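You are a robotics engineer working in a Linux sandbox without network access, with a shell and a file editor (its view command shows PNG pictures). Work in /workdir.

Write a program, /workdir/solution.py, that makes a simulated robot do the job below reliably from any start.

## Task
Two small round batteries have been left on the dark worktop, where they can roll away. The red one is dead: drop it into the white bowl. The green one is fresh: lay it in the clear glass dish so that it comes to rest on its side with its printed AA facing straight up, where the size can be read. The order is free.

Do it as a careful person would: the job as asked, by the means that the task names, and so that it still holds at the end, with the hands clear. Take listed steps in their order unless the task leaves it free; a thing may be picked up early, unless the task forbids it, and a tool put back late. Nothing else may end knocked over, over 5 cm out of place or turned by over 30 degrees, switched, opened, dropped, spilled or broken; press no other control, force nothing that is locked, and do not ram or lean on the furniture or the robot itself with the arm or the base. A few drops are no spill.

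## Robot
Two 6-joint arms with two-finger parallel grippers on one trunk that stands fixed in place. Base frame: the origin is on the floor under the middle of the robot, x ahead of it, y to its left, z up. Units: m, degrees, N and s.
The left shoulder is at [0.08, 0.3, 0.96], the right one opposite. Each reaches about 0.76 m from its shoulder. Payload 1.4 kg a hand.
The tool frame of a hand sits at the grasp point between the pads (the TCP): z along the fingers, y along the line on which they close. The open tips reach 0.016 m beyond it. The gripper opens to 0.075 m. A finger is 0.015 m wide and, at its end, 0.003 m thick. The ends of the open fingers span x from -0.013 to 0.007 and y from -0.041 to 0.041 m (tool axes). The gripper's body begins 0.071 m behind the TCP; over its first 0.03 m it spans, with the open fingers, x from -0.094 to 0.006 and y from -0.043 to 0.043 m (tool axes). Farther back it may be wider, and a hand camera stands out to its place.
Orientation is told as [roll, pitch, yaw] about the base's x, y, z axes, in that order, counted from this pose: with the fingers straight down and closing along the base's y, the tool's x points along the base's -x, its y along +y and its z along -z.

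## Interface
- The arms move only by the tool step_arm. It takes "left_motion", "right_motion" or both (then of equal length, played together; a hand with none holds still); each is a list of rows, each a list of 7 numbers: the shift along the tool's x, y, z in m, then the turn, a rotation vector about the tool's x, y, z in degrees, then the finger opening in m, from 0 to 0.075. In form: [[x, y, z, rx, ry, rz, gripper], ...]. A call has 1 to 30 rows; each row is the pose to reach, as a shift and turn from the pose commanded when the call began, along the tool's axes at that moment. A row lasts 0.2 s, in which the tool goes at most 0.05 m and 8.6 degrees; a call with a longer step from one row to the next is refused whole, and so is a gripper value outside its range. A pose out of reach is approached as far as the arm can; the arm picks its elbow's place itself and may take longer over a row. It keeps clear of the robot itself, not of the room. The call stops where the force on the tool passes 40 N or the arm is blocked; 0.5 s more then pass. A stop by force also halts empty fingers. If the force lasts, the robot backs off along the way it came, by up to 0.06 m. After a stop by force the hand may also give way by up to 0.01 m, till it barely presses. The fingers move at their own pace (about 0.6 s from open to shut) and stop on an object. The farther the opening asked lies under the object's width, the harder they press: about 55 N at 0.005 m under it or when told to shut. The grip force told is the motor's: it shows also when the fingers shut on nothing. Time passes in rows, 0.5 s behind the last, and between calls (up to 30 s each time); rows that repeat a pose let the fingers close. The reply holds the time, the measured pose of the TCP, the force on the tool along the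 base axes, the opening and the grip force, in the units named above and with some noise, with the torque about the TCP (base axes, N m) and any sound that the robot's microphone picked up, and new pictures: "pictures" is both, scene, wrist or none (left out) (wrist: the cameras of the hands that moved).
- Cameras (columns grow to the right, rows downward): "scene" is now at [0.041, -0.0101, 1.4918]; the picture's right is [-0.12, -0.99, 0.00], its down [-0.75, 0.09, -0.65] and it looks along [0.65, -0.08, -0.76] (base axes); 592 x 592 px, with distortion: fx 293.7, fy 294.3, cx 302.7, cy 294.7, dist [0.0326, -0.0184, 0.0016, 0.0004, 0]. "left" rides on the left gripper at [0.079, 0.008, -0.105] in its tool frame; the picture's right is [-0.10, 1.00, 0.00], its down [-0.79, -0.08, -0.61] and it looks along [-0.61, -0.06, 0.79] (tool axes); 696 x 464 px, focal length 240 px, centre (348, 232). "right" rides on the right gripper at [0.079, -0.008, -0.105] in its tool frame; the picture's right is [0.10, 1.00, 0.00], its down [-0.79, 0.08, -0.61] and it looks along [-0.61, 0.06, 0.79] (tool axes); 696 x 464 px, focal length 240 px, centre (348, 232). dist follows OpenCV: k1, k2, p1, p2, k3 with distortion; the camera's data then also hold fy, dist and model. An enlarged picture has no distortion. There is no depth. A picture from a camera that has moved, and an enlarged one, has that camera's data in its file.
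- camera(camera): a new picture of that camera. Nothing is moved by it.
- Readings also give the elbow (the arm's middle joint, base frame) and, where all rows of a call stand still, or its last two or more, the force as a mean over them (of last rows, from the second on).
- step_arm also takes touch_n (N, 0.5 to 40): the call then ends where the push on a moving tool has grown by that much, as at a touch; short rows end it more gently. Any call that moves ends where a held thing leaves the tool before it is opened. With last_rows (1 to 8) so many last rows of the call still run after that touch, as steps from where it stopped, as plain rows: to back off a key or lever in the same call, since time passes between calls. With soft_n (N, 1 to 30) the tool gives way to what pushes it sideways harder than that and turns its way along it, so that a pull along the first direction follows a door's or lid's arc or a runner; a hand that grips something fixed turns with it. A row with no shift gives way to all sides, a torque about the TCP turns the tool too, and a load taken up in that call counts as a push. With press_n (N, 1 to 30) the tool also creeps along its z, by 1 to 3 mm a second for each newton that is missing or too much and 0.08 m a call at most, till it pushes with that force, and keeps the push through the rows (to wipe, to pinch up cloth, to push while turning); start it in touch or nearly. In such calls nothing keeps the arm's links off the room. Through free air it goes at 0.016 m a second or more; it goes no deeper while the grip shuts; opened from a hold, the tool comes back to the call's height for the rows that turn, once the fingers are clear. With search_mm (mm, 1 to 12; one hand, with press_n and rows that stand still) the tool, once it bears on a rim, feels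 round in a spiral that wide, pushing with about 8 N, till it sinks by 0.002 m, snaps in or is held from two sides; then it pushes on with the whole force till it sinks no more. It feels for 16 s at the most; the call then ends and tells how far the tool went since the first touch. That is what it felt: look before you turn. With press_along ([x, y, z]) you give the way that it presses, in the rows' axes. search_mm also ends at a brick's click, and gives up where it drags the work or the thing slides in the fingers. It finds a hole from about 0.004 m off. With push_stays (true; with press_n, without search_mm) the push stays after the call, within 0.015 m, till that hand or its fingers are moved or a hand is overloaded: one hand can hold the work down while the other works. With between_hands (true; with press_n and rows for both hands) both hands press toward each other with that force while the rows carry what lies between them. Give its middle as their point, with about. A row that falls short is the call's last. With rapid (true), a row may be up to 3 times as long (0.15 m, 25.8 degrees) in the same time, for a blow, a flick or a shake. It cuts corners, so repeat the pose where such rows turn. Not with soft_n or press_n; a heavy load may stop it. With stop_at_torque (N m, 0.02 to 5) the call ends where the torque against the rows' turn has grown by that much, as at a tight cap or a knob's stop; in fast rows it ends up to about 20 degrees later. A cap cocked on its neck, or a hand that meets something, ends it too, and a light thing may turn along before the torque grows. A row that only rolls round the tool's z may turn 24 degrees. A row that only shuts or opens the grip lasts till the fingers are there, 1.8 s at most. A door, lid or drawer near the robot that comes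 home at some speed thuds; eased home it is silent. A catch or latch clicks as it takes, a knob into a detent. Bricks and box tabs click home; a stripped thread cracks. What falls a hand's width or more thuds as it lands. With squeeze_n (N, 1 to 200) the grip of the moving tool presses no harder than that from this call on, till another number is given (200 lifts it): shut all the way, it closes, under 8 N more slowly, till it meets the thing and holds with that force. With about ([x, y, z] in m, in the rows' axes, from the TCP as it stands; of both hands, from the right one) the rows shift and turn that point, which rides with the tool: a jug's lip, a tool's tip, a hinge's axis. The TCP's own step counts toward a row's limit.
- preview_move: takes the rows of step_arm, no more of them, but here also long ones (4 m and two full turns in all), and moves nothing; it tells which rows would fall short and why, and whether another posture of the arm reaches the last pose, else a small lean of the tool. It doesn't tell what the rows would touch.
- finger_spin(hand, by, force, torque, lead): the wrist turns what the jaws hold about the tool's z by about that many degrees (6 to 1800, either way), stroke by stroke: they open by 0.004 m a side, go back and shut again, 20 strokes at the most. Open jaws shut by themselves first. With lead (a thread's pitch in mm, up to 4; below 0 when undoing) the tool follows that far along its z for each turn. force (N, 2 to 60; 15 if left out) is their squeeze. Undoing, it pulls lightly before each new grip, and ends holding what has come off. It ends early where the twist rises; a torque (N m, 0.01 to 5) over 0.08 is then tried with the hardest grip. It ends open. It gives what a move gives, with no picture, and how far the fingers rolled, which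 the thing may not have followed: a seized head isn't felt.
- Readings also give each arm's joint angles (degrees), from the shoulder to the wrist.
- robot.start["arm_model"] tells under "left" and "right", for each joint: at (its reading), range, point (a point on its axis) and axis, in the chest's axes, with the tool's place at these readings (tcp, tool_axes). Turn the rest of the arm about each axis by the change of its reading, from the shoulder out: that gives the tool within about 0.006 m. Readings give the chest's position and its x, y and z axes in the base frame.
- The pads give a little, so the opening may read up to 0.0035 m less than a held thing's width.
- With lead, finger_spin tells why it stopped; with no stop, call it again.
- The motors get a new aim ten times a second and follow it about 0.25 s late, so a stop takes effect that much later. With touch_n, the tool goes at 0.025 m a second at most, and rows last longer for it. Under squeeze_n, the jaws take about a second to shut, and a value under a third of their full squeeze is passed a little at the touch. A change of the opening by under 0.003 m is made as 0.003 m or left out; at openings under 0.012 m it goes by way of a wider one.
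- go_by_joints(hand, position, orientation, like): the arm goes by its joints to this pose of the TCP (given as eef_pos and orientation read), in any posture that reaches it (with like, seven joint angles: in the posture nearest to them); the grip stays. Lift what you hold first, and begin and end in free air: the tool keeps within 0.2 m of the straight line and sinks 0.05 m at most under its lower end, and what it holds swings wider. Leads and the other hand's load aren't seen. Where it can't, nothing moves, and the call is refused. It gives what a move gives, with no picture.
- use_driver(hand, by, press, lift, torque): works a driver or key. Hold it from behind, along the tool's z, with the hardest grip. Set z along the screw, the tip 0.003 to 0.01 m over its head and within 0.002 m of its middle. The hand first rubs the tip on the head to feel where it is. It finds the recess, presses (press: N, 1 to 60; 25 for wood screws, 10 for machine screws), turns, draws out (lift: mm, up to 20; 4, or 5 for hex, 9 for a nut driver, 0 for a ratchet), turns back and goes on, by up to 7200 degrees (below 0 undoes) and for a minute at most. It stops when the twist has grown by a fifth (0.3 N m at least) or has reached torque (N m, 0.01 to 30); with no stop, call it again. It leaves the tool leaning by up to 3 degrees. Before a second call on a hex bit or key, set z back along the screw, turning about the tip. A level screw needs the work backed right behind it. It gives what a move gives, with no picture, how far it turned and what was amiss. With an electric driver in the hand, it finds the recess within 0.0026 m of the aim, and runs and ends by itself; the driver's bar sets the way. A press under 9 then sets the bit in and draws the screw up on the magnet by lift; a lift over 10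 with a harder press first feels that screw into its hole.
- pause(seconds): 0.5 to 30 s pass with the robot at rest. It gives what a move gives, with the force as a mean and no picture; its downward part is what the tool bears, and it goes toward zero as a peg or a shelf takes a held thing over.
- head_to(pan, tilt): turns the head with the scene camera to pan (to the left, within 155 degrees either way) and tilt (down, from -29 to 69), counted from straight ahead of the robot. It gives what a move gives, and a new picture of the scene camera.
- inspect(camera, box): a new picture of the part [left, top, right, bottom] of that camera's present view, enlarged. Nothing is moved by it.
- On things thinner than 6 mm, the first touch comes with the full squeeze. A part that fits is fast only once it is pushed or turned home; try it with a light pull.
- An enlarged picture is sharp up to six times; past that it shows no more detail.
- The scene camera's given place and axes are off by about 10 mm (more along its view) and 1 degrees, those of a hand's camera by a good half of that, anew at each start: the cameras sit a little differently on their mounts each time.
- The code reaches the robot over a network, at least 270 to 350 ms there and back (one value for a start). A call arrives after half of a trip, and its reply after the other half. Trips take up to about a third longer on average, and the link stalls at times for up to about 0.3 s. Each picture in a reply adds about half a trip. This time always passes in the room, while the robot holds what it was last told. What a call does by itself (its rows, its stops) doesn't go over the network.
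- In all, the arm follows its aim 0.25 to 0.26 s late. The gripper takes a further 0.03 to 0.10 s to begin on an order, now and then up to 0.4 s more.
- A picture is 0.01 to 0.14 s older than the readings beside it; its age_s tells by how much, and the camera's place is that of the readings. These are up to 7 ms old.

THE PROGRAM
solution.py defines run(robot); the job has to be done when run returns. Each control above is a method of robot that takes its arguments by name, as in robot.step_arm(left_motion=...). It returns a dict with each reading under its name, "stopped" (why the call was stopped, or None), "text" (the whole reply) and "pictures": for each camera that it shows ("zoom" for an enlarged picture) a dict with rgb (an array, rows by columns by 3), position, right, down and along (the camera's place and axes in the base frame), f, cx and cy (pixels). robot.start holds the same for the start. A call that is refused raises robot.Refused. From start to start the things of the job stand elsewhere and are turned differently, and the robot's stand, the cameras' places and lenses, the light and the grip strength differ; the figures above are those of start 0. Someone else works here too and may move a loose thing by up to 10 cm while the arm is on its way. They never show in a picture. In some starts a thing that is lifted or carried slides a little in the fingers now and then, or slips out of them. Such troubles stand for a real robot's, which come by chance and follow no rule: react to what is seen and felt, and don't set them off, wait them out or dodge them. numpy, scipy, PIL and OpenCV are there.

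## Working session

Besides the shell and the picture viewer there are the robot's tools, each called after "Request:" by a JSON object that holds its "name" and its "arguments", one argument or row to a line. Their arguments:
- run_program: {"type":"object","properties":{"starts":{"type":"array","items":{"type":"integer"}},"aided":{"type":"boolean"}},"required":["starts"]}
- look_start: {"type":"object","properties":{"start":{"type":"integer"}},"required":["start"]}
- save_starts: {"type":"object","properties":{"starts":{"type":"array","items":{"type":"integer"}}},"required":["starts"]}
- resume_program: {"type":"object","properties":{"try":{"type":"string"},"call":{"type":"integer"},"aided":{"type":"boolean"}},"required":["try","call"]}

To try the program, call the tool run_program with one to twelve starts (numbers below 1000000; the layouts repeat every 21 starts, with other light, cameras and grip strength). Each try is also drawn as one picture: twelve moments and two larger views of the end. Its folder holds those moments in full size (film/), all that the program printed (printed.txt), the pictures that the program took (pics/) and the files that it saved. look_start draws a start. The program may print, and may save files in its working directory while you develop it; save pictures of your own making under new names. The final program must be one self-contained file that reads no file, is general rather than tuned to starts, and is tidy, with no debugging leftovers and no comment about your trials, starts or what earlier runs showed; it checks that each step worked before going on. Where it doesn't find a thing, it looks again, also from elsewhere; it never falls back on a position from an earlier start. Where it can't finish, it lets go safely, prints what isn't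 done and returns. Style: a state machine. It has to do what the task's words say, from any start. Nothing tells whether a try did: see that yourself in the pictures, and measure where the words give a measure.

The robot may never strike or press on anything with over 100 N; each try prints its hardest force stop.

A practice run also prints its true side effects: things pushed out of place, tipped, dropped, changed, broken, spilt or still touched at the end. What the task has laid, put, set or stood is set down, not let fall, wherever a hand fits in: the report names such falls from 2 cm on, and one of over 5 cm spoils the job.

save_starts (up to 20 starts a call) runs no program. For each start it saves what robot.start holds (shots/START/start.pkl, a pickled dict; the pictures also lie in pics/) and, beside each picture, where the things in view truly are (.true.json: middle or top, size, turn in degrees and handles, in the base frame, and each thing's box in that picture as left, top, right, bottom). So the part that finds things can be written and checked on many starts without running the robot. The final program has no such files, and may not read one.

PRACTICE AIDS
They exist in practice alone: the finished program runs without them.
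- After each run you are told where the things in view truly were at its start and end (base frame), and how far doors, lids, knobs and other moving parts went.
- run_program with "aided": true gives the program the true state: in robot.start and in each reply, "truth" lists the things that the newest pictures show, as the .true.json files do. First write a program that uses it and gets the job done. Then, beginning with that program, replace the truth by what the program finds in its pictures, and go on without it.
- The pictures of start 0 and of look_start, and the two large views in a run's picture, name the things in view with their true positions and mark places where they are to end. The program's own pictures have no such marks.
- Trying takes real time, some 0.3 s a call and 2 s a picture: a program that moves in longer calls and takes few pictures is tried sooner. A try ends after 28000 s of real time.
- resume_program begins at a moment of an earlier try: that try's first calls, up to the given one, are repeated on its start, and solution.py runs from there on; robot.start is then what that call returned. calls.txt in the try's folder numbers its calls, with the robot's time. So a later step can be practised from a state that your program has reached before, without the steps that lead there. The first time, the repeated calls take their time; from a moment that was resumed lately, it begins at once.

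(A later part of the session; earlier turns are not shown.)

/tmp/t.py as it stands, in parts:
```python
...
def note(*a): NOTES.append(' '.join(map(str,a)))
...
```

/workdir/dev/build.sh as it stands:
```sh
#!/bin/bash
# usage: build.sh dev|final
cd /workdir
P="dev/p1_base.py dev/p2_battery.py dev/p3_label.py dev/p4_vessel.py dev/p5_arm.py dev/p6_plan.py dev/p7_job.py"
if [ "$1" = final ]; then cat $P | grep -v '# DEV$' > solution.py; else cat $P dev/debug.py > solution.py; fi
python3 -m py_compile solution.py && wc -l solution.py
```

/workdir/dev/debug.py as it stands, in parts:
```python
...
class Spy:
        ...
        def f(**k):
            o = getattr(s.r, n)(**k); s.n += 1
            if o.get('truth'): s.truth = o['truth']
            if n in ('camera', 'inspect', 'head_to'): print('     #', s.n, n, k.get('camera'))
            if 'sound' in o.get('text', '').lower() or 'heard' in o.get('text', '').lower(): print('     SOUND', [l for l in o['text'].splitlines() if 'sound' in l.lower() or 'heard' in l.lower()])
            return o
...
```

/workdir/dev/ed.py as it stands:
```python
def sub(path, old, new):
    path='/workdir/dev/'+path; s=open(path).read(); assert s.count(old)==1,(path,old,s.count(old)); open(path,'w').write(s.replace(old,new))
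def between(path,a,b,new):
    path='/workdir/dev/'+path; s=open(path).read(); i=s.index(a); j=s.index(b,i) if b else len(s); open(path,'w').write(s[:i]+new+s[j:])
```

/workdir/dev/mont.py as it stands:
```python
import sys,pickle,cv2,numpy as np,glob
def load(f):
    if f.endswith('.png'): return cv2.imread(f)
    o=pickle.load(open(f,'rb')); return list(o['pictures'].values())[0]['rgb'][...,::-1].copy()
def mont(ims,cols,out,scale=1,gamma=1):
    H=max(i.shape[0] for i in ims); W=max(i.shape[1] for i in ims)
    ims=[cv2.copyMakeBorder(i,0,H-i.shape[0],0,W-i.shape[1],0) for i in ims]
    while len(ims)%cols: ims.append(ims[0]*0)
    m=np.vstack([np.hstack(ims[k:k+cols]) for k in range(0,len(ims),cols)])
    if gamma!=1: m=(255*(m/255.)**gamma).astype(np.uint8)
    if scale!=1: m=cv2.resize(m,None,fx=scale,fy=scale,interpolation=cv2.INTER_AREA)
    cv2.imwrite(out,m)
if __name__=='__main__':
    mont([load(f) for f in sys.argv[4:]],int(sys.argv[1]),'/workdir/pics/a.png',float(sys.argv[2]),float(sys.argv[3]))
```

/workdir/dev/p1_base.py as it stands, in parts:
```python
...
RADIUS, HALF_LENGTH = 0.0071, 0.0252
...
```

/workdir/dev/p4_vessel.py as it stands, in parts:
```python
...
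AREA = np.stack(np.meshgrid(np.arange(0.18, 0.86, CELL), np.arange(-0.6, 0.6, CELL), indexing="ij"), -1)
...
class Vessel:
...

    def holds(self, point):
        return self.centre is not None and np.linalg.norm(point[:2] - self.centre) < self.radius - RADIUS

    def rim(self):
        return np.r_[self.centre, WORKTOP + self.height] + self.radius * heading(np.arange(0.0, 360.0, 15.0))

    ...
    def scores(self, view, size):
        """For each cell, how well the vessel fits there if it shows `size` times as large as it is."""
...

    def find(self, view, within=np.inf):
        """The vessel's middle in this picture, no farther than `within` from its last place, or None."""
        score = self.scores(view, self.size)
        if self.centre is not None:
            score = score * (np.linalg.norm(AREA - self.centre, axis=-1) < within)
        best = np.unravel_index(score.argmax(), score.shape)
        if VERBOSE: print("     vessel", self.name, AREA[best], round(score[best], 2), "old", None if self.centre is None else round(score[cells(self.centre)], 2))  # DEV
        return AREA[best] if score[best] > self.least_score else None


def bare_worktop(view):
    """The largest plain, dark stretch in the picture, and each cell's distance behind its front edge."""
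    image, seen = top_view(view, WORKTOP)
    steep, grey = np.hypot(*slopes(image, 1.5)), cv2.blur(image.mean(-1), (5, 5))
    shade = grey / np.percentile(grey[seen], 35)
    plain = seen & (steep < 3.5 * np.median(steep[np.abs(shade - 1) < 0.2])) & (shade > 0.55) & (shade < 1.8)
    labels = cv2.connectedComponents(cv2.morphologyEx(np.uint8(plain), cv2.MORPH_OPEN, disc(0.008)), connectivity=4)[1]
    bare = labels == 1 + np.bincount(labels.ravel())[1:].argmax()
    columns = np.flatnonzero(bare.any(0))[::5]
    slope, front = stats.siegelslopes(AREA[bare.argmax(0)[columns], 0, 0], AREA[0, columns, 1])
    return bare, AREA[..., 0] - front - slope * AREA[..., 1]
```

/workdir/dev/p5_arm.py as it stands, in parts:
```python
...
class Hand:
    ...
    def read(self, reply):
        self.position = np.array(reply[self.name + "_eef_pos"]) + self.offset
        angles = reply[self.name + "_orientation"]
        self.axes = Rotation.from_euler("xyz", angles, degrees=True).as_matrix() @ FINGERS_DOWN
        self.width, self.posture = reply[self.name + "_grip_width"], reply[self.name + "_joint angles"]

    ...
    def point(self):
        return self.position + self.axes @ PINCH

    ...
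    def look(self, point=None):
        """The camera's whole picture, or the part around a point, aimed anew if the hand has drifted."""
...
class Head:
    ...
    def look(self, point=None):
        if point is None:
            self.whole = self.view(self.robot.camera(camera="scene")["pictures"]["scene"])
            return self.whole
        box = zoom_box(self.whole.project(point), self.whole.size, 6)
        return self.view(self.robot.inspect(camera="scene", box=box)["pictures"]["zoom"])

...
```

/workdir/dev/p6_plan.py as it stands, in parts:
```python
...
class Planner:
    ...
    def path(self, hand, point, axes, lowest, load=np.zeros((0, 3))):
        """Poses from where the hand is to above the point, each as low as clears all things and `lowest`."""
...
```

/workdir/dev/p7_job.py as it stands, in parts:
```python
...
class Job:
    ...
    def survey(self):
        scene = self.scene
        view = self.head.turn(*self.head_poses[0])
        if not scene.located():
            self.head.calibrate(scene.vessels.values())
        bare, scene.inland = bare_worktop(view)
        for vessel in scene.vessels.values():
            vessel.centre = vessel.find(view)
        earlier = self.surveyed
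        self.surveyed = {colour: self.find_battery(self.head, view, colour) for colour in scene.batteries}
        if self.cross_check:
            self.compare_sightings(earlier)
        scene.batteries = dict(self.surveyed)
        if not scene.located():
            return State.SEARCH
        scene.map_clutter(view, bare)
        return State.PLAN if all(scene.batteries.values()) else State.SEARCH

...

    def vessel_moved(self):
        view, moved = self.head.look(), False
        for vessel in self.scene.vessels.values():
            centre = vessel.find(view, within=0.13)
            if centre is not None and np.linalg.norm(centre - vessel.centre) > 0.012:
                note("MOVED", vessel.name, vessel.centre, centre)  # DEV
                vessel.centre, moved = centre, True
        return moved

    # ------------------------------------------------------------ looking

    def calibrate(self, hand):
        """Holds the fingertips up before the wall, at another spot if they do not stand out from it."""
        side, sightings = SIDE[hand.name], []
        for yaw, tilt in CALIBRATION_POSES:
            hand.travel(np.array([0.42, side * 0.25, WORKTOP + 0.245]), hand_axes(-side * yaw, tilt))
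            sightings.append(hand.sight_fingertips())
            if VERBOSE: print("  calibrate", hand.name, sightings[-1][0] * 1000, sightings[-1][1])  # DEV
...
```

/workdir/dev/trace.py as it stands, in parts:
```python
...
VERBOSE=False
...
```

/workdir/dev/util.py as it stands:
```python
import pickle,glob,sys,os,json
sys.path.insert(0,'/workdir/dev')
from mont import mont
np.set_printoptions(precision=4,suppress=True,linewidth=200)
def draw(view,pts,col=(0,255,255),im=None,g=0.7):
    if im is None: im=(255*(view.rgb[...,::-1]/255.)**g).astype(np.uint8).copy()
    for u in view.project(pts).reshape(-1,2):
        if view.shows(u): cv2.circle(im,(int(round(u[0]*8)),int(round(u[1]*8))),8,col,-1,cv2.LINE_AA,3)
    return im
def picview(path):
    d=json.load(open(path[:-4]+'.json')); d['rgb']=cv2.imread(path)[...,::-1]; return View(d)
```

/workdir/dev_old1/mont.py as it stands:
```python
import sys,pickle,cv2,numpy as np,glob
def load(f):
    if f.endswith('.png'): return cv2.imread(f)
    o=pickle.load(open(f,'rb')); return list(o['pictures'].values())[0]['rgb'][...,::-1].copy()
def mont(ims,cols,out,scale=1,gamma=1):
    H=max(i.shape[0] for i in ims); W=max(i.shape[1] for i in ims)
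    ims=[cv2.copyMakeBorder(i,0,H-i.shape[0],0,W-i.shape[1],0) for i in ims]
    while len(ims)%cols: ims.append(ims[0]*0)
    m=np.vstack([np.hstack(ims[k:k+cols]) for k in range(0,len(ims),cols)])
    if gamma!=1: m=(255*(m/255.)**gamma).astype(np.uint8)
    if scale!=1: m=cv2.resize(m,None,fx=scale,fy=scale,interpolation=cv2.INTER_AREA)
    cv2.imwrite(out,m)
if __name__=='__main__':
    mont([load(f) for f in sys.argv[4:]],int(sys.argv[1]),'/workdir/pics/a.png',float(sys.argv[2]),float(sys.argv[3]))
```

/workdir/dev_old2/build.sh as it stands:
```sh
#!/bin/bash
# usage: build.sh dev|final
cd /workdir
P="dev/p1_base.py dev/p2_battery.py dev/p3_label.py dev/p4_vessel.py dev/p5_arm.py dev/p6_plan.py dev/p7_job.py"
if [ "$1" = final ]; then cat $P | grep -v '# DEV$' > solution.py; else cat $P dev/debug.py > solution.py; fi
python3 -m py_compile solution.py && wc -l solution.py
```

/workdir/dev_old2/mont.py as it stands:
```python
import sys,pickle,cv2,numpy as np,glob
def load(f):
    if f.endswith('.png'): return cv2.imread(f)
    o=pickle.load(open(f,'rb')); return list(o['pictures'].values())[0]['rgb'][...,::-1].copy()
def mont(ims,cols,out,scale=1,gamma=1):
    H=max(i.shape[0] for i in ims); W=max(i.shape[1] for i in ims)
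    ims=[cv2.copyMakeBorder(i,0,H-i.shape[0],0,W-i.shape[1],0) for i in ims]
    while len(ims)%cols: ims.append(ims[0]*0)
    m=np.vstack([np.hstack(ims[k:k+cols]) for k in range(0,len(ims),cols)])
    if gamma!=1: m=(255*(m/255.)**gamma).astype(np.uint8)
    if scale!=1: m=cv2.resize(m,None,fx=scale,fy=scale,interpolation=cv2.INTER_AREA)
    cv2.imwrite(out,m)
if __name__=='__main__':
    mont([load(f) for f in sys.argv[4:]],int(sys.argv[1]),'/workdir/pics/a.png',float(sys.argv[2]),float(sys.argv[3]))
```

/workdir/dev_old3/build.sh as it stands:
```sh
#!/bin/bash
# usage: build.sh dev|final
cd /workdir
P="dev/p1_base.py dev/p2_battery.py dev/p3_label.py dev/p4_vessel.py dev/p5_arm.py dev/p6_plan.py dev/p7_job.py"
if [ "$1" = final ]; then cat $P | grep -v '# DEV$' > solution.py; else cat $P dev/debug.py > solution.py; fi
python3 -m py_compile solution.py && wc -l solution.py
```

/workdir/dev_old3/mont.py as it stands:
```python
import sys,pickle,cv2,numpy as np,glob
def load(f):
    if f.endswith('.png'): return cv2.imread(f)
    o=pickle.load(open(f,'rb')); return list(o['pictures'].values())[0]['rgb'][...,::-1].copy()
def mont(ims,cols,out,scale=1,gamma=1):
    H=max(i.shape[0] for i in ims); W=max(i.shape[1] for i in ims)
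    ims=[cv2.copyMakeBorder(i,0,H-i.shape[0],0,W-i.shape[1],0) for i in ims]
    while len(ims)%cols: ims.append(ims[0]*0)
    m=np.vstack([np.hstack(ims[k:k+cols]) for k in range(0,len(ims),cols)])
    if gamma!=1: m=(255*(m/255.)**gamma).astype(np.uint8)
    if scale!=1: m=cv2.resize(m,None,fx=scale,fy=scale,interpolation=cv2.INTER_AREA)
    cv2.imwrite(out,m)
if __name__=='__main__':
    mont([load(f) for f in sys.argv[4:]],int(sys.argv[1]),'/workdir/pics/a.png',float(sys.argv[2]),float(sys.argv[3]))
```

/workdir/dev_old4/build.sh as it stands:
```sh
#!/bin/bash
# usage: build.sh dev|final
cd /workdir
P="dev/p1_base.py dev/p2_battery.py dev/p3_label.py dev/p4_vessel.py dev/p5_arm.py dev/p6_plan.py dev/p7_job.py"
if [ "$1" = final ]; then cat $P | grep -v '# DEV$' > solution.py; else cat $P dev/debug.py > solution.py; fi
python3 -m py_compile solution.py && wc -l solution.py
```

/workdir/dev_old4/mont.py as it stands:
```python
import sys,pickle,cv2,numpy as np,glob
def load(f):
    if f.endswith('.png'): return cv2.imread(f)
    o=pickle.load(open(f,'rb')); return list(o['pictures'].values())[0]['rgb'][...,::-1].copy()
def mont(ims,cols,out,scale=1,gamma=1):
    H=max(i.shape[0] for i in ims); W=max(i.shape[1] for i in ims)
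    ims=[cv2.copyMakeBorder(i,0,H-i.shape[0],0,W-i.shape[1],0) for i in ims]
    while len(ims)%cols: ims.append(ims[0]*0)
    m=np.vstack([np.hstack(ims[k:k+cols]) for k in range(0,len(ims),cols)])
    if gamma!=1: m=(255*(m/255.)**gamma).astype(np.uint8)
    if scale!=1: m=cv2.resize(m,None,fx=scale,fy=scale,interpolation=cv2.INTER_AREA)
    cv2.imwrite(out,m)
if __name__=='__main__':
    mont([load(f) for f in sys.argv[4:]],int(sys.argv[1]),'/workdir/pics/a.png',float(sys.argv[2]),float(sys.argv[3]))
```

```bash
cd /workdir; for s in 509 522; do echo "#### $s"; grep -v "^    [lr] \|^      tv\|^     # " runs/032_start$s/log.txt | awk '/NOTE PUSHED/{p=1} p' | cut -c1-150 | sed -n 1,75p; done
```

```text
#### 509
NOTE PUSHED True
== WITHDRAW red
      truth [0.52, 0.069, 0.912] 97.0 tilt 0 [0.905, 0.919]
      truth [0.393, 0.142, 0.912] -151.0 tilt 100 [0.904, 0.921]
== SURVEY red
      truth [0.52, 0.069, 0.912] 97.0 tilt 0 [0.905, 0.919]
      truth [0.393, 0.142, 0.912] -151.0 tilt 100 [0.904, 0.921]
     vessel white bowl [0.374 0.19 ] 0.94 old 0.94
     vessel glass dish [ 0.41  -0.164] 0.61 old 0.61
     fit red [446.7  67.  912.3] -164.4 -0.0 0.0 True caps -0.04
     fit green [538.6  77.2 911. ] 97.3 -0.001 0.75 False caps 3.74
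     fit green [537.   84.1 912.2] 97.2 -0.0 0.38 True caps 3.56
label 86.80160505170564 0.0016295024476192987
     roll 45.4 True
== SEARCH red
      truth [0.52, 0.069, 0.912] 97.0 tilt 0 [0.905, 0.919]
      truth [0.393, 0.142, 0.912] -151.0 tilt 100 [0.904, 0.921]
     fit red [  866.9 -1007.6   912. ] 153.7 -0.001 0.11 False caps 0.66
     fit red [ 617.  -492.3  912. ] 136.1 -0.0 0.04 False caps -1.33
     fit red [ 640.  -596.6  912.2] 109.8 0.0 0.02 False caps -1.25
     fit red [ 630.7 -545.5  911.8] 0.8 -0.001 0.04 True caps 2.34
     fit red [413.4 145.4 917.4] 27.3 -0.007 0.57 False caps -1.8
     fit red [419.7 146.2 919.2] -6.1 0.002 0.18 True caps 2.24
== SURVEY red
      truth [0.52, 0.069, 0.912] 97.0 tilt 0 [0.905, 0.919]
      truth [0.393, 0.142, 0.912] -151.0 tilt 100 [0.904, 0.921]
     vessel white bowl [0.374 0.196] 0.94 old 0.73
     vessel glass dish [ 0.408 -0.158] 0.62 old 0.47
     fit green [538.   83.1 910.9] 97.8 0.0 0.89 False caps 3.32
label 82.80077956818322 0.0021155525353298917
     roll 42.1 True
== SEARCH red
      truth [0.52, 0.069, 0.912] 97.0 tilt 0 [0.905, 0.919]
     fit red [  510.4 -1115.6   912.5] -176.5 0.001 0.14 False caps -2.12
     fit red [ 1550.5 -2259.9   912.1] -39.5 -0.001 0.0 False caps -0.66
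     fit red [  512.1 -1156.    912.4] 25.7 -0.001 0.14 False caps 0.1
     fit red [ 595.6 -544.3  912.4] 11.5 0.0 0.12 True caps 2.26
     fit red [  783.1 -1265.4   912.1] 10.0 0.0 0.0 False caps 0.02
     fit red [ 618.2 -491.6  912.6] 116.7 -0.0 0.14 False caps 1.52
     fit red [ 639.4 -593.4  911.8] 119.6 0.003 0.04 False caps -1.1
     fit red [ 619.7 -536.3  911.9] -4.5 0.0 0.09 True caps 3.17
     fit red [413.4 146.6 917.1] 26.8 -0.009 0.59 False caps -1.62
     fit red [417.6 143.8 919.6] 5.4 0.002 0.16 True caps 1.98
== SURVEY red
      truth [0.52, 0.069, 0.912] 97.0 tilt 0 [0.905, 0.919]
      truth [0.393, 0.142, 0.912] -151.0 tilt 100 [0.904, 0.921]
     vessel white bowl [0.376 0.184] 0.94 old 0.37
     vessel glass dish [ 0.412 -0.172] 0.61 old 0.23
     fit green [540.5  71.2 911.1] 97.5 -0.002 0.71 False caps 3.26
     fit green [539.   78.8 912.3] 97.6 0.0 0.32 True caps 3.6
label 87.80869601797282 0.0015417610009064275
     roll 46.6 True
== SEARCH red
      truth [0.52, 0.069, 0.912] 97.0 tilt 0 [0.905, 0.919]
     fit red [ 448.  -530.6  911.8] -162.6 -0.0 0.21 False caps 0.07
     fit red [ 1271.1 -1963.8   912.3] 17.8 -0.001 0.05 False caps 0.2
     fit red [ 743.9 -689.4  912.1] 73.6 -0.0 0.59 False caps 0.4
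     fit red [ 589.  -535.4  912. ] -1.4 0.0 0.04 True caps 1.43
     fit red [  770.9 -1120.    912.1] 27.7 0.0 0.0 False caps 0.16
     fit red [ 610.7 -482.2  912.1] 129.6 -0.002 0.2 False caps -0.09
     fit red [ 639.4 -593.3  912. ] 110.1 -0.0 0.12 False caps -0.9
     fit red [ 619.3 -532.9  912.3] 1.5 0.002 0.04 True caps 2.51
     fit red [413.3 145.6 917.5] 26.8 -0.007 0.61 False caps -1.39
     fit red [415.4 142.6 918.8] 15.6 0.001 0.3 True caps -0.97
== PLAN red
      truth [0.52, 0.069, 0.912] 97.0 tilt 0 [0.905, 0.919]
      truth [0.393, 0.142, 0.912] -151.0 tilt 100 [0.904, 0.921]
  grasp ('Grasp', 'left', -90.0, 23.143, 0.0, 0.068) 0.03 1.67 73
== APPROACH green
      truth [0.52, 0.069, 0.912] 97.0 tilt 0 [0.905, 0.919]
      truth [0.393, 0.142, 0.912] -151.0 tilt 100 [0.904, 0.921]
     vessel white bowl [0.376 0.184] 0.94 old 0.94
     vessel glass dish [ 0.412 -0.172] 0.6 old 0.6
     fit green [547.4  88.8 903.9] 95.2 0.052 0.96 False caps 3.91
label 87.80938572428965 0.0017894777577779158
#### 522
NOTE PUSHED True
== WITHDRAW red
      truth [0.535, -0.108, 0.912] 86.0 tilt 170 [0.904, 0.921]
      truth [0.577, 0.159, 0.912] -113.0 tilt 13 [0.903, 0.921]
== SURVEY red
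      truth [0.535, -0.108, 0.912] 86.0 tilt 170 [0.904, 0.921]
      truth [0.577, 0.159, 0.912] -113.0 tilt 13 [0.903, 0.921]
     vessel white bowl [0.552 0.19 ] 0.92 old 0.92
     vessel glass dish [ 0.564 -0.29 ] 0.57 old 0.57
     fit red [591.2 112.5 912.1] 82.3 -0.0 0.02 False caps -0.03
     fit red [578.9 124.2 912.1] -132.0 -0.0 0.05 True caps 0.68
     fit red [531.1  56.7 911.9] -129.7 0.001 0.02 True caps -0.45
     fit green [ 550.7 -120.1  911.3] 86.2 0.003 1.0 False caps 2.97
label -111.15564460144486 0.00647400504306778
     roll -153.2 True
== SEARCH red
      truth [0.535, -0.108, 0.912] 86.0 tilt 170 [0.904, 0.921]
      truth [0.577, 0.159, 0.912] -113.0 tilt 13 [0.903, 0.921]
     fit red [588.8 125.2 912.7] 66.9 0.003 0.62 False caps -1.15
     fit red [596.6 141.8 912.5] -2.9 0.002 0.14 True caps 0.66
== PLAN red
      truth [0.535, -0.108, 0.912] 86.0 tilt 170 [0.904, 0.921]
      truth [0.577, 0.159, 0.912] -113.0 tilt 13 [0.903, 0.921]
  grasp ('Grasp', 'left', 150.0, 36.0, 0.0, 0.045) 20.61 20.97 41
  push None 20.61
== APPROACH red
      truth [0.535, -0.108, 0.912] 86.0 tilt 170 [0.904, 0.921]
      truth [0.577, 0.159, 0.912] -113.0 tilt 13 [0.903, 0.921]
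     vessel white bowl [0.552 0.188] 0.82 old 0.82
     vessel glass dish [ 0.564 -0.29 ] 0.56 old 0.56
     fit red [641.5 143.5 845.3] 11.3 0.064 0.29 False caps 1.0
     fit red [583.1 126.6 923.9] -122.9 0.038 0.02 True caps -1.07
NOTE FAIL red approach 1193
== WITHDRAW red
      truth [0.535, -0.108, 0.912] 86.0 tilt 170 [0.904, 0.921]
      truth [0.577, 0.159, 0.912] -113.0 tilt 13 [0.903, 0.921]
== SURVEY red
      truth [0.535, -0.108, 0.912] 86.0 tilt 170 [0.904, 0.921]
      truth [0.577, 0.159, 0.912] -113.0 tilt 13 [0.903, 0.921]
     vessel white bowl [0.552 0.188] 0.92 old 0.92
     vessel glass dish [ 0.564 -0.29 ] 0.55 old 0.55
     fit red [562.3 131.8 912. ] -8.3 -0.0 0.12 False caps -0.25
     fit red [577.6 125.3 912. ] -113.8 0.0 0.0 True caps -0.11
     fit red [568.  118.9 912. ] 87.1 -0.0 0.02 False caps -1.5
     fit red [595.  134.6 912. ] -117.7 0.0 0.02 True caps 0.06
     fit green [ 550.6 -120.1  911.4] 86.2 0.002 0.98 False caps 3.1
label -111.15529214987885 0.006634909917495795
     roll -153.2 True
== SEARCH red
      truth [0.535, -0.108, 0.912] 86.0 tilt 170 [0.904, 0.921]
      truth [0.577, 0.159, 0.912] -113.0 tilt 13 [0.903, 0.921]
     fit red [588.9 125.4 912.7] 66.6 0.002 0.7 False caps -1.02
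     fit red [597.  142.9 911.7] -5.9 -0.001 0.21 True caps 0.69
== PLAN red
      truth [0.535, -0.108, 0.912] 86.0 tilt 170 [0.904, 0.921]
      truth [0.577, 0.159, 0.912] -113.0 tilt 13 [0.903, 0.921]
  grasp ('Grasp', 'left', 150.0, 33.429, 0.0, 0.045) 21.27 21.63 43
  push None 21.27
== APPROACH red
      truth [0.535, -0.108, 0.912] 86.0 tilt 170 [0.904, 0.921]
      truth [0.577, 0.159, 0.912] -113.0 tilt 13 [0.903, 0.921]
     vessel white bowl [0.55  0.188] 0.82 old 0.81
     vessel glass dish [ 0.564 -0.288] 0.57 old 0.57
     fit red [644.9 144.6 838.4] 11.7 0.022 0.29 False caps 0.48
     fit red [592.6 133.4 914.8] -106.8 -0.023 0.14 True caps -1.66
NOTE FAIL red approach 1193
== WITHDRAW red
      truth [0.535, -0.108, 0.912] 86.0 tilt 170 [0.904, 0.921]
      truth [0.577, 0.159, 0.912] -113.0 tilt 13 [0.903, 0.921]
== SURVEY red
      truth [0.535, -0.108, 0.912] 86.0 tilt 170 [0.904, 0.921]
      truth [0.577, 0.159, 0.912] -113.0 tilt 13 [0.903, 0.921]
     vessel white bowl [0.552 0.188] 0.92 old 0.92
     vessel glass dish [ 0.564 -0.29 ] 0.56 old 0.56
     fit red [591.8 114.5 911.9] 77.3 -0.001 0.0 False caps 0.35
```

```bash
cd /workdir; cat > dev/pm.py <<'E'
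import re,glob
def pm(run):
    L=open(run+'/log.txt').read().splitlines()
    calls=[(i,int(m.group(1))) for i,l in enumerate(L) if (m:=re.match(r'\s+# (\d+) ',l))]
    files=sorted([f for f in glob.glob(run+'/pics/*.png') if not f.split('/')[-1].startswith('000')],key=lambda f:int(f.split('/')[-1].split('_')[0]))
    state=None; out=[]; M=dict(zip([c[0] for c in calls],files))
    for i,l in enumerate(L):
        if l.startswith('=='): state=l[3:]
        if i in M: out.append((i,state,M[i]))
    return L,out
E
PYTHONPATH=dev python3 - <<'E'
from pm import pm
import os
L,P=pm('runs/032_start522')
k=[i for i,l in enumerate(L) if 'NOTE PUSHED' in l][0]
sel=[p for p in P if p[0]>k][:14]
for s in sel: print(s)
os.system('python3 dev/mont.py 4 0.5 0.7 '+' '.join(s[2] for s in sel[:12]))
E
grep -v "^    [lr] \|^      tv\|^     # \|truth" runs/032_start522/log.txt | grep -n "^==\|grasp (\|push\|NOTE" | tail -70 | cut -c1-120 | awk '{printf "%s | ", $0} END {print ""}'
```

```text
(196, 'SURVEY red', 'runs/032_start522/pics/079_scene.png')
(199, 'SURVEY red', 'runs/032_start522/pics/080_zoom.png')
(202, 'SURVEY red', 'runs/032_start522/pics/081_zoom.png')
(204, 'SURVEY red', 'runs/032_start522/pics/082_zoom.png')
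(214, 'SEARCH red', 'runs/032_start522/pics/085_left.png')
(216, 'SEARCH red', 'runs/032_start522/pics/087_left.png')
(218, 'SEARCH red', 'runs/032_start522/pics/089_left.png')
(221, 'SEARCH red', 'runs/032_start522/pics/093_right.png')
(222, 'SEARCH red', 'runs/032_start522/pics/094_zoom.png')
(239, 'APPROACH red', 'runs/032_start522/pics/099_scene.png')
(242, 'APPROACH red', 'runs/032_start522/pics/100_zoom.png')
(257, 'SURVEY red', 'runs/032_start522/pics/104_scene.png')
(260, 'SURVEY red', 'runs/032_start522/pics/105_zoom.png')
(263, 'SURVEY red', 'runs/032_start522/pics/106_zoom.png')
308:  push None 29.16 | 309:== APPROACH red | 314:NOTE FAIL red approach 1193 | 315:== WITHDRAW red | 316:== SURVEY red | 326:== SEARCH red | 329:== PLAN red | 330:  grasp ('Grasp', 'left', 150.0, 43.714, 0.0, 0.045) 29.38 29.74 42 | 331:  push None 29.38 | 332:== APPROACH red | 337:NOTE FAIL red approach 1193 | 338:== WITHDRAW red | 339:== SURVEY red | 349:== SEARCH red | 352:== PLAN red | 353:  grasp ('Grasp', 'left', 140.0, 36.0, 0.0, 0.048) 29.88 30.23 42 | 354:  push None 29.88 | 355:== APPROACH red | 360:NOTE FAIL red approach 1193 | 361:== WITHDRAW red | 362:== SURVEY red | 372:== SEARCH red | 379:== PLAN red | 381:  push None 32.0 | 382:  grasp ('Grasp', 'right', -90.0, 43.714, 0.0, 0.068) 0.23 5.32 57 | 383:== APPROACH green | 392:== GRASP green | 410:== CARRY green | 423:== RELEASE green | 431:== WITHDRAW green | 432:== SURVEY green | 442:== SEARCH green | 445:== PLAN green | 446:  grasp ('Grasp', 'right', -90.0, 41.143, 0.0, 0.068) 0.14 3.73 57 | 447:== APPROACH green | 455:== GRASP green | 477:== CARRY green | 490:== RELEASE green | 498:== WITHDRAW green | 499:== SURVEY green | 509:== SEARCH green | 516:== PLAN green | 517:  grasp ('Grasp', 'right', -90.0, 41.143, 0.0, 0.068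) 0.14 3.75 57 | 518:== APPROACH green | 526:== GRASP green | 548:== CARRY green | 561:== RELEASE green | 569:== WITHDRAW green | 570:== SURVEY green | 580:== SEARCH green | 583:== PLAN green | 584:  grasp ('Grasp', 'right', -90.0, 43.714, 0.0, 0.068) 0.21 2.88 57 | 585:== APPROACH green | 593:== GRASP green | 611:== CARRY green | 648:== RELEASE green | 657:== WITHDRAW green | 658:== SURVEY green | 668:== SEARCH green | 674:== PLAN green | 675:  grasp ('Grasp', 'right', 90.0, -5.143, 0.0, 0.068) 0.28 0.39 57 | 676:== APPROACH green | 685:== GRASP green | 708:== CARRY green | 735:== RELEASE green | 743:== WITHDRAW green | 744:== SURVEY green | 754:== SEARCH green | 759:== PLAN green | 760:== FINISH green | Traceback (most recent call last):
  File "/workdir/dev/mont.py", line 1, in <module>
    import sys,pickle,cv2,numpy as np,glob
ModuleNotFoundError: No module named 'cv2'
```

View /workdir/pics/a.png

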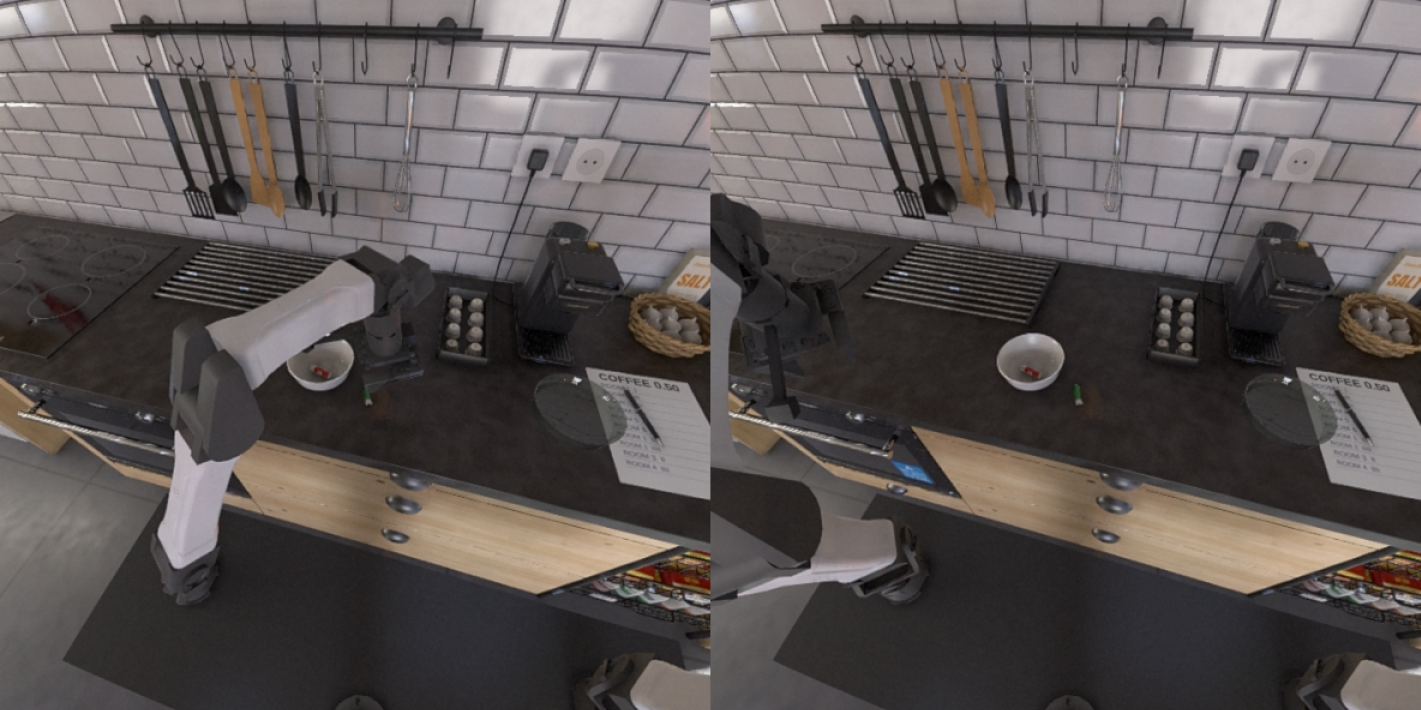

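```bash
cd /workdir; echo $PYTHONPATH; python3 - <<'E'
import sys; sys.path.insert(0,'dev')
from pm import pm
import os
L,P=pm('runs/032_start522')
k=[i for i,l in enumerate(L) if 'NOTE PUSHED' in l][0]
sel=[p for p in P if p[0]>k][:11]+P[-5:]
for s in P[-5:]: print(s)
os.system('python3 dev/mont.py 4 0.5 0.7 '+' '.join(s[2] for s in sel))
print('\n'.join(L[-26:]))
E
```

```text
(1919, 'SEARCH green', 'runs/032_start522/pics/686_left.png')
(1922, 'SEARCH green', 'runs/032_start522/pics/689_right.png')
(1923, 'SEARCH green', 'runs/032_start522/pics/690_zoom.png')
(1927, 'SEARCH green', 'runs/032_start522/pics/692_right.png')
(1928, 'SEARCH green', 'runs/032_start522/pics/693_zoom.png')
    l 1525.9 13 [ 457.3  102.2 1066. ] q [24.77 29.04 44.97 82.99 89.9   0.25] lag [ 0.19  1.04 -1.41  0.37  0.09 -0.26] play [ 1.   1.  -1.   0.9 -0.9 -1. ] [-9.5, 4.4, -7.6] 0.0678
     # 643 camera left
    l 1529.1 9 [ 535.6  197.3 1068. ] q [10.18 36.5  33.95 80.56 90.08 -0.02] lag [-0.44  0.99 -0.93 -0.07 -0.09  0.01] play [-1.   1.  -1.  -1.  -0.6 -0. ] [-4.8, 0.0, -4.1] 0.0678
     # 645 camera left
    l 1534.9 22 [ 270.5  460.5 1097. ] q [-42.69  -7.83  82.21  80.95  89.01  -2.35] lag [-0.09 -0.1  -0.6   0.41 -0.19 -0.16] play [-1.  -0.9 -1.   1.  -1.  -1. ] [0.7, -1.8, -1.0] 0.0678
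    r 1538.7 15 [ 458.5 -302.3 1066. ] q [ 2.7  21.7  55.98 82.63 90.3   0.29] lag [ 0.23  0.59 -0.63  0.23 -0.3  -0.29] play [ 1.   1.  -1.  -0.1 -1.  -1. ] [-4.1, -0.7, -2.1] 0.0675
     # 648 camera right
     # 649 inspect right
     fit red [595.6 148.1 919.7] 63.3 -0.001 0.41 False caps -0.61
     fit red [603.9 167.6 918.9] 1.8 -0.003 0.21 True caps 1.19
    r 1544.2 13 [ 459.2 -100.9 1066.3] q [29.54 33.54 38.66 83.2  90.04  0.31] lag [ 0.06  0.34 -0.24  0.   -0.04 -0.32] play [ 1.   1.  -1.   0.5 -1.  -1. ] [-5.2, -3.9, -4.0] 0.0675
     # 651 camera right
     # 652 inspect right
     fit red [590.2 145.6 918.1] 64.5 -0.002 0.61 False caps -1.31
     fit red [593.1 154.5 919.4] -1.1 0.001 0.05 True caps 1.63
    r 1551.7 24 [ 270.8 -459.7 1097.8] q [-34.3  -13.11  86.86  81.58  92.69   5.17] lag [-0.42 -0.07 -0.48  0.3  -0.46 -0.39] play [-1.   0.1 -1.   1.  -1.  -1. ] [-0.2, 0.9, -1.8] 0.0675
== PLAN green
      truth [0.549, -0.271, 0.917] -90.0 tilt 39 [0.907, 0.927]
      truth [0.577, 0.159, 0.912] -113.0 tilt 13 [0.903, 0.921]
      tv glass dish [0.549, -0.276, 0.928]
      tv white breakfast bowl [0.539, 0.203, 0.936]
== FINISH green
      truth [0.549, -0.271, 0.917] -90.0 tilt 39 [0.907, 0.927]
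      truth [0.577, 0.159, 0.912] -113.0 tilt 13 [0.903, 0.921]
      tv glass dish [0.549, -0.276, 0.928]
      tv white breakfast bowl [0.539, 0.203, 0.936]
```

View /workdir/pics/a.png

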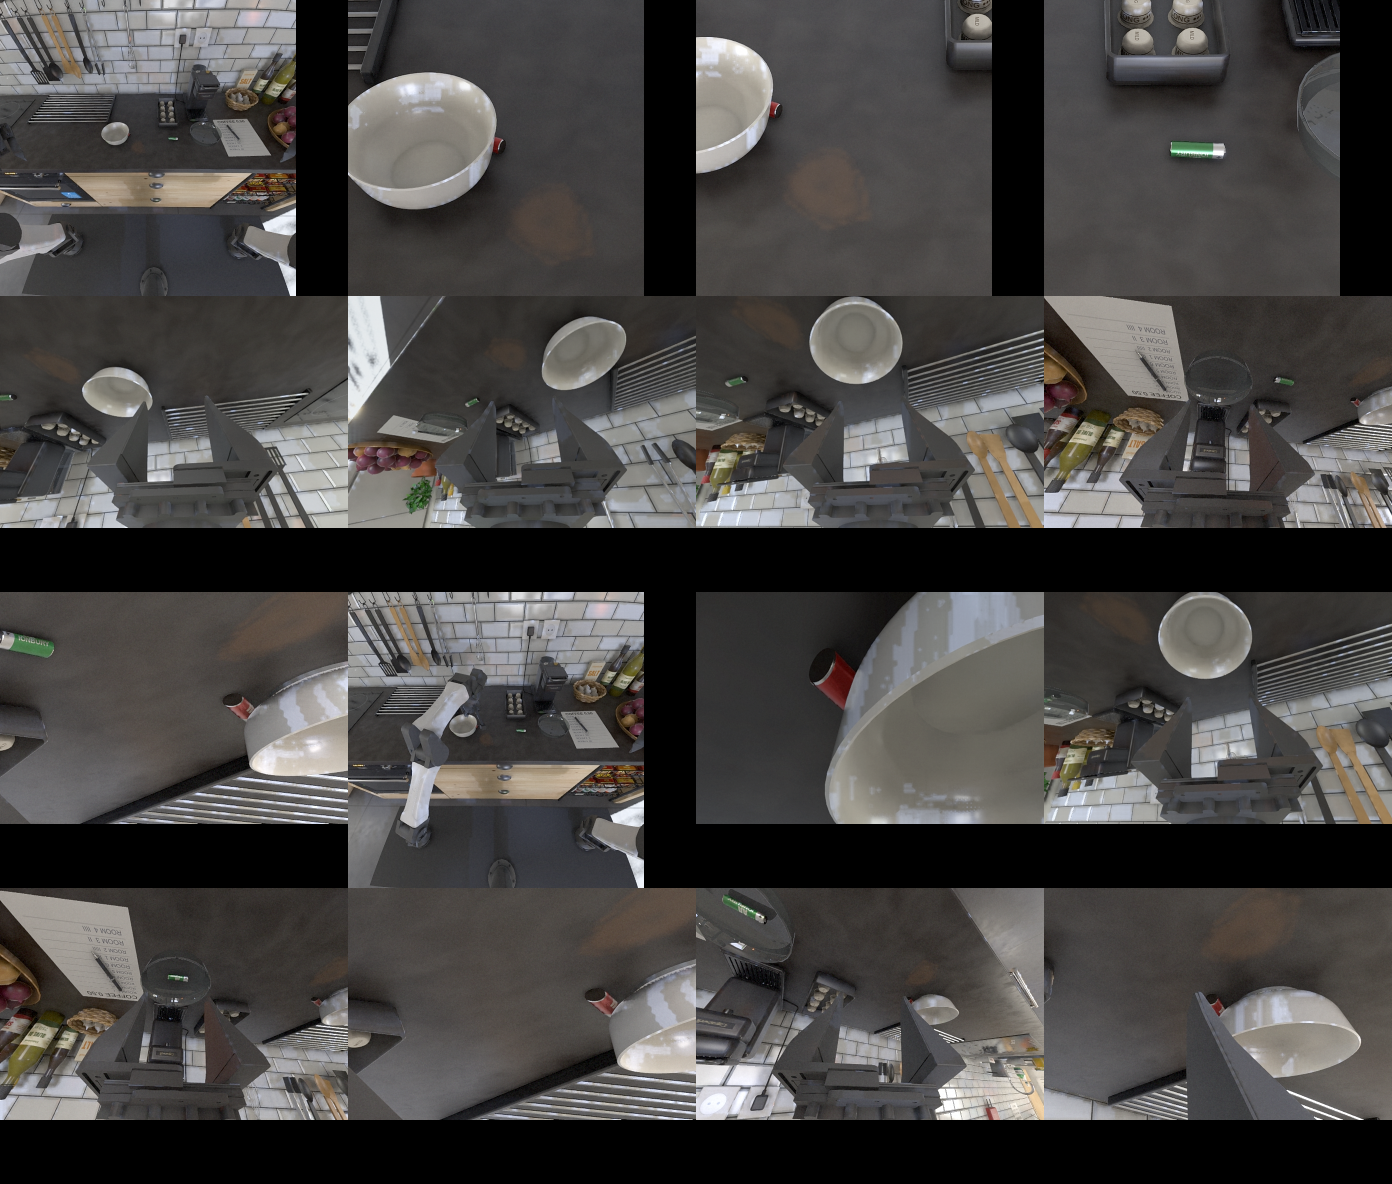

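```bash
cd /workdir/dev; python3 - <<'E'
from ed import *
sub('p4_vessel.py','''    def holds(self, point):
        return self.centre is not None and np.linalg.norm(point[:2] - self.centre) < self.radius - RADIUS
''','''    def holds(self, point):
        """Whether a battery that lies at this point is on the vessel's floor, and not just under its rim."""
        return self.centre is not None and np.linalg.norm(point[:2] - self.centre) < self.wall[0, 0] + 0.005
''')
s=open('p4_vessel.py').read()
a=s.index('    def find(self, view, within'); b=s.index('\n\ndef bare_worktop')
s=s[:a]+'''    def find(self, view):
        """Takes the best fit in this picture as the vessel's middle, or None if no fit is good enough."""
        score = self.scores(view, self.size)
        best = np.unravel_index(score.argmax(), score.shape)
        if VERBOSE: print("     vessel", self.name, AREA[best], round(score[best], 2))  # DEV
        self.centre = AREA[best] if score[best] > self.least_score else None

    def follow(self, view):
        """Shifts the middle to a place nearby that fits much better, if there is one. Returns whether there is."""
        score, distance = self.scores(view, self.size), np.linalg.norm(AREA - self.centre, axis=-1)
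        best = np.unravel_index((score * (distance < 0.13)).argmax(), score.shape)
        if VERBOSE: print("     vessel", self.name, AREA[best], round(score[best], 2), "old", round(score[distance < 0.012].max(), 2))  # DEV
        if score[best] < max(self.least_score, 1.6 * score[distance < 0.012].max()):
            return False
        note("MOVED", self.name, self.centre, AREA[best])  # DEV
        self.centre = AREA[best]
        return True
'''+s[b:]
open('p4_vessel.py','w').write(s)
sub('p7_job.py','            vessel.centre = vessel.find(view)\n','            vessel.find(view)\n')
s=open('p7_job.py').read()
a=s.index('    def vessel_moved(self):'); b=s.index('    # ------------------------------------------------------------ looking')
s=s[:a]+'''    def vessel_moved(self):
        view = self.head.look()
        return any([vessel.follow(view) for vessel in self.scene.vessels.values()])

'''+s[b:]
open('p7_job.py','w').write(s)
E
cd ..; ls runs/028_start446; cat runs/028_start446/printed.txt | head; grep -c . runs/028_start446/calls.txt; cat dev/trace.py | head -60
```

```text
calls.txt
film
film.png
pics
printed.txt
solution.py
561
import sys
exec(open('/workdir/solution.py').read()); exec(open('/workdir/dev/util.py').read())
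VERBOSE=False
run=sys.argv[1]; ims=[]
for f in sorted(glob.glob(run+'/pics/*_zoom.png')):
    v=picview(f)
    if v.position[2]<1.4: continue
    bl=colour_blobs(v,'green',3)
    if not bl: continue
    px=np.argwhere(bl[0]).mean(0)[::-1]
    if np.abs(px-v.size/2).max()>25: continue
    p=v.on_level(px,WORKTOP+RADIUS)
    b,q=sight_battery(v,'green',Battery(p,heading(0.0)),WORKTOP+RADIUS); b.face,pr=read_label(v,b)
    print(os.path.basename(f)[:3],np.round(b.centre[:2],3),'yaw',round(bearing(b.axis)),'roll',round(b.roll()),pr,round(q,2),end=' | ')
    c=px.astype(int); im=np.uint8(255*(v.rgb[c[1]-70:c[1]+70,c[0]-80:c[0]+80,::-1]/255)**0.7).copy(); cv2.putText(im,os.path.basename(f)[:3],(2,14),0,0.5,(0,255,255)); ims.append(im)
mont(ims,8,'/workdir/pics/a.png')
```

```bash
cd /workdir; dev/build.sh dev; python3 dev/trace.py runs/028_start446 2>&1 | tail -5
```

```text
1574 solution.py
016 [0.527 0.07 ] yaw 96 roll 44 True 0.93 | 061 [0.554 0.074] yaw 97 roll -109 True 0.95 | 101 [0.554 0.074] yaw 97 roll -108 True 0.95 | 157 [0.526 0.291] yaw 3 roll -47 True 0.88 | 165 [0.526 0.291] yaw 3 roll -48 True 0.89 | 221 [0.47  0.064] yaw -177 roll -112 True 0.93 | 229 [0.47  0.064] yaw -177 roll -112 True 0.95 | 274 [ 0.432 -0.007] yaw 165 roll 145 False 0.95 | 323 [ 0.422 -0.006] yaw -74 roll -169 False 1.0 | 369 [0.438 0.002] yaw -12 roll 164 False 0.93 | 414 [0.415 0.005] yaw -86 roll 115 True 0.91 | 463 [0.529 0.296] yaw -178 roll 59 True 0.82 | 471 [0.53  0.296] yaw -178 roll 59 True 0.84 | 525 [ 0.381 -0.188] yaw 31 roll 29 True 0.89 | 562 [ 0.399 -0.169] yaw 94 roll 32 True 0.93 | 597 [ 0.414 -0.174] yaw 94 roll 2 True 0.91 | 
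```

Request:
{"name": "run_program", "arguments": {
  "starts": [446],
  "aided": true
}}

```text
start 446: the program ran to its end; ended at 442 s after 180 calls; force stops 0; side effects: none; picture: runs/033_start446/film.png
truly, at the start (base frame, m): aa battery middle [0.52, 0.069, 0.912], turned 97.0 degrees; glass dish top [0.391, -0.175, 0.91], turned 136.0 degrees; aa battery middle [0.427, 0.06, 0.912], turned -165.0 degrees; bowl top [0.357, 0.184, 0.912], turned -3.0 degrees; white breakfast bowl middle [0.357, 0.184, 0.936], turned -3.0 degrees; red onion middle [0.447, -0.617, 0.963], turned -50.0 degrees; red onion middle [0.414, -0.662, 0.947], turned 155.0 degrees; red onion middle [0.413, -0.709, 0.986], turned -152.0 degrees; coffee tally sheet middle [0.51, -0.425, 0.905], its own corners [[0.371, -0.325, 0.905], [0.379, -0.535, 0.905], [0.649, -0.525, 0.905], [0.641, -0.315, 0.906]], 100% lying open; red onion middle [0.475, -0.658, 0.938], turned -7.0 degrees; yellow onion middle [0.392, -0.74, 0.939], turned -176.0 degrees; yellow onion middle [0.514, -0.619, 0.946], turned -81.0 degrees; pen middle [0.528, -0.399, 0.909], turned -165.0 degrees; red onion middle [0.476, -0.694, 0.985], turned 141.0 degrees; red onion middle [0.448, -0.709, 0.937], turned -118.0 degrees; glass dish middle [0.391, -0.175, 0.928], turned 136.0 degrees
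truly, at the end (base frame, m): aa battery middle [0.397, -0.187, 0.917], turned 31.0 degrees; glass dish top [0.391, -0.175, 0.91], turned 136.0 degrees; aa battery middle [0.363, 0.189, 0.919], turned 166.0 degrees; bowl top [0.357, 0.184, 0.912], turned -3.0 degrees; red onion middle [0.447, -0.617, 0.963], turned -50.0 degrees; red onion middle [0.414, -0.662, 0.947], turned 155.0 degrees; red onion middle [0.413, -0.709, 0.986], turned -152.0 degrees; coffee tally sheet middle [0.51, -0.425, 0.905], its own corners [[0.371, -0.325, 0.905], [0.379, -0.535, 0.905], [0.649, -0.525, 0.905], [0.641, -0.315, 0.906]], 100% lying open; red onion middle [0.475, -0.658, 0.938], turned -7.0 degrees; red onion middle [0.476, -0.694, 0.985], turned 141.0 degrees; yellow onion middle [0.514, -0.619, 0.946], turned -81.0 degrees; pen middle [0.528, -0.399, 0.909], turned -165.0 degrees; yellow onion middle [0.392, -0.74, 0.939], turned -176.0 degrees; red onion middle [0.448, -0.709, 0.937], turned -118.0 degrees; white breakfast bowl middle [0.357, 0.184, 0.936], turned -3.0 degrees; glass dish middle [0.391, -0.175, 0.928], turned 136.0 degrees
truly, parts that move: pod chamber lid turns from 0 (shut) to 85 (open) degrees: -0 at the start, -0 to -0 on the way, -0 at the end; oven temperature dial turns from 0 (shut) to 260 (open) degrees: -0 at the start, -0 to -0 on the way, -0 at the end; large cup key slides from 0 (shut) to 3 (open) mm: -0 at the start, -0 to -0 on the way, -0 at the end; small cup key slides from 0 (shut) to 3 (open) mm: -0 at the start, -0 to -0 on the way, -0 at the end; cutlery drawer slides from 0 (shut) to 440 (open) mm: 0 at the start, 0 to 0 on the way, 0 at the end
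calls 180 plans 6 done True True roll 6.1 ['FAIL red grasp 1239', 'STOP stopped in row 4 (left hand): the held thing left the tool; the commanded pose is now the measured one []', 'LOST in carry', 'loose [6.2 0.2 9.9]']
```

```bash
cd /workdir; grep -n -i "left the tool\|stopped" runs/028_start446/calls.txt | cut -c1-200 | head -20; head -5 runs/028_start446/calls.txt | cut -c1-200; grep -v "^    [lr] \|^      tv\|^     # " runs/033_start446/log.txt | grep "^==\|grasp (\|NOTE\|roll \|held" | cut -c1-110 | awk '{printf "%s | ", $0} END {print ""}'
```

```text
1 1.7 s step_arm
2 5.6 s step_arm
3 6.0 s inspect
4 11.3 s step_arm
5 13.0 s step_arm
== PREPARE None | == SURVEY None |      roll 44.3 True | == PLAN None |   grasp ('Grasp', 'left', 90.0, 15.429, 0.0, 0.068) 0.04 0.44 55 | == APPROACH red | == GRASP red | NOTE FAIL red grasp 1239 | == WITHDRAW red | == SURVEY red |      roll 44.2 True | == PLAN red |   grasp ('Grasp', 'left', 90.0, 28.286, 0.0, 0.068) 0.06 0.5 57 | == APPROACH red | == GRASP red | == CARRY red | NOTE STOP stopped in row 4 (left hand): the held thing left the tool; the commanded pose is now the measured o | NOTE LOST in carry | == WITHDRAW red | == SURVEY red |      roll 44.2 True | == PLAN red |   grasp ('Grasp', 'left', 180.0, 28.286, 0.0, 0.036) 0.07 0.51 57 | == APPROACH red | == GRASP red | == CARRY red |   place [0.368 0.184 0.959] [-15.   15.4   0. ] 0.44 roll 0.2 |   place [0.368 0.184 0.959] [-15.   15.4   0. ] 0.38 roll 0.2 |   place [0.368 0.184 0.959] [-15.   15.4   0. ] 0.32 roll 0.2 | == RELEASE red | == WITHDRAW red | == SURVEY red |      roll 44.3 True | == PLAN red |   grasp ('Grasp', 'left', -90.0, 20.571, 0.0, 0.068) 0.02 1.55 74 | == APPROACH green |      roll 48.2 True | == GRASP green |      roll 48.2 False |      roll 48.3 False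 |      roll 48.3 False |      roll 48.2 False |      roll 48.3 False | == CARRY green |      roll 47.8 False |   held [-0.1  0.1  1.5] [-0.009  1.     0.007] -68.8 |   place [0.44  0.    0.912] [-30.  36.   0.] 1.55 roll 32.8 |      roll 33.7 False |   held [6.2 0.2 9.9] [ 0.002  1.    -0.014] -68.8 | NOTE loose [6.2 0.2 9.9] |   place [0.44  0.    0.912] [-30.  36.   0.] 1.56 roll 32.9 | == RELEASE green |      roll 30.5 False |      roll 30.5 False | == WITHDRAW green | == SURVEY green |      roll 32.0 True | == PLAN green |   grasp ('Grasp', 'left', -90.0, 10.286, 0.0, 0.068) 0.01 0.34 76 | == APPROACH green |      roll 35.6 True | == GRASP green |      roll 35.6 True |      roll 35.8 True |      roll 35.8 True | == CARRY green |      roll 34.1 True |   held [-0.1  0.   1.7] [-0.006  1.     0.009] -45.9 |   place [ 0.404 -0.191  0.917] [-60.  36.   0.] 0.42 roll 9.9 |      roll 9.2 True |   held [0.2 0.1 1.2] [-0.005  1.     0.007] -44.9 |   place [ 0.404 -0.191  0.917] [-60.  36.   0.] 0.32 roll 8.9 | == RELEASE green | == WITHDRAW green | == SURVEY green |      roll 6.1 True | == PLAN green | == FINISH green | 
```

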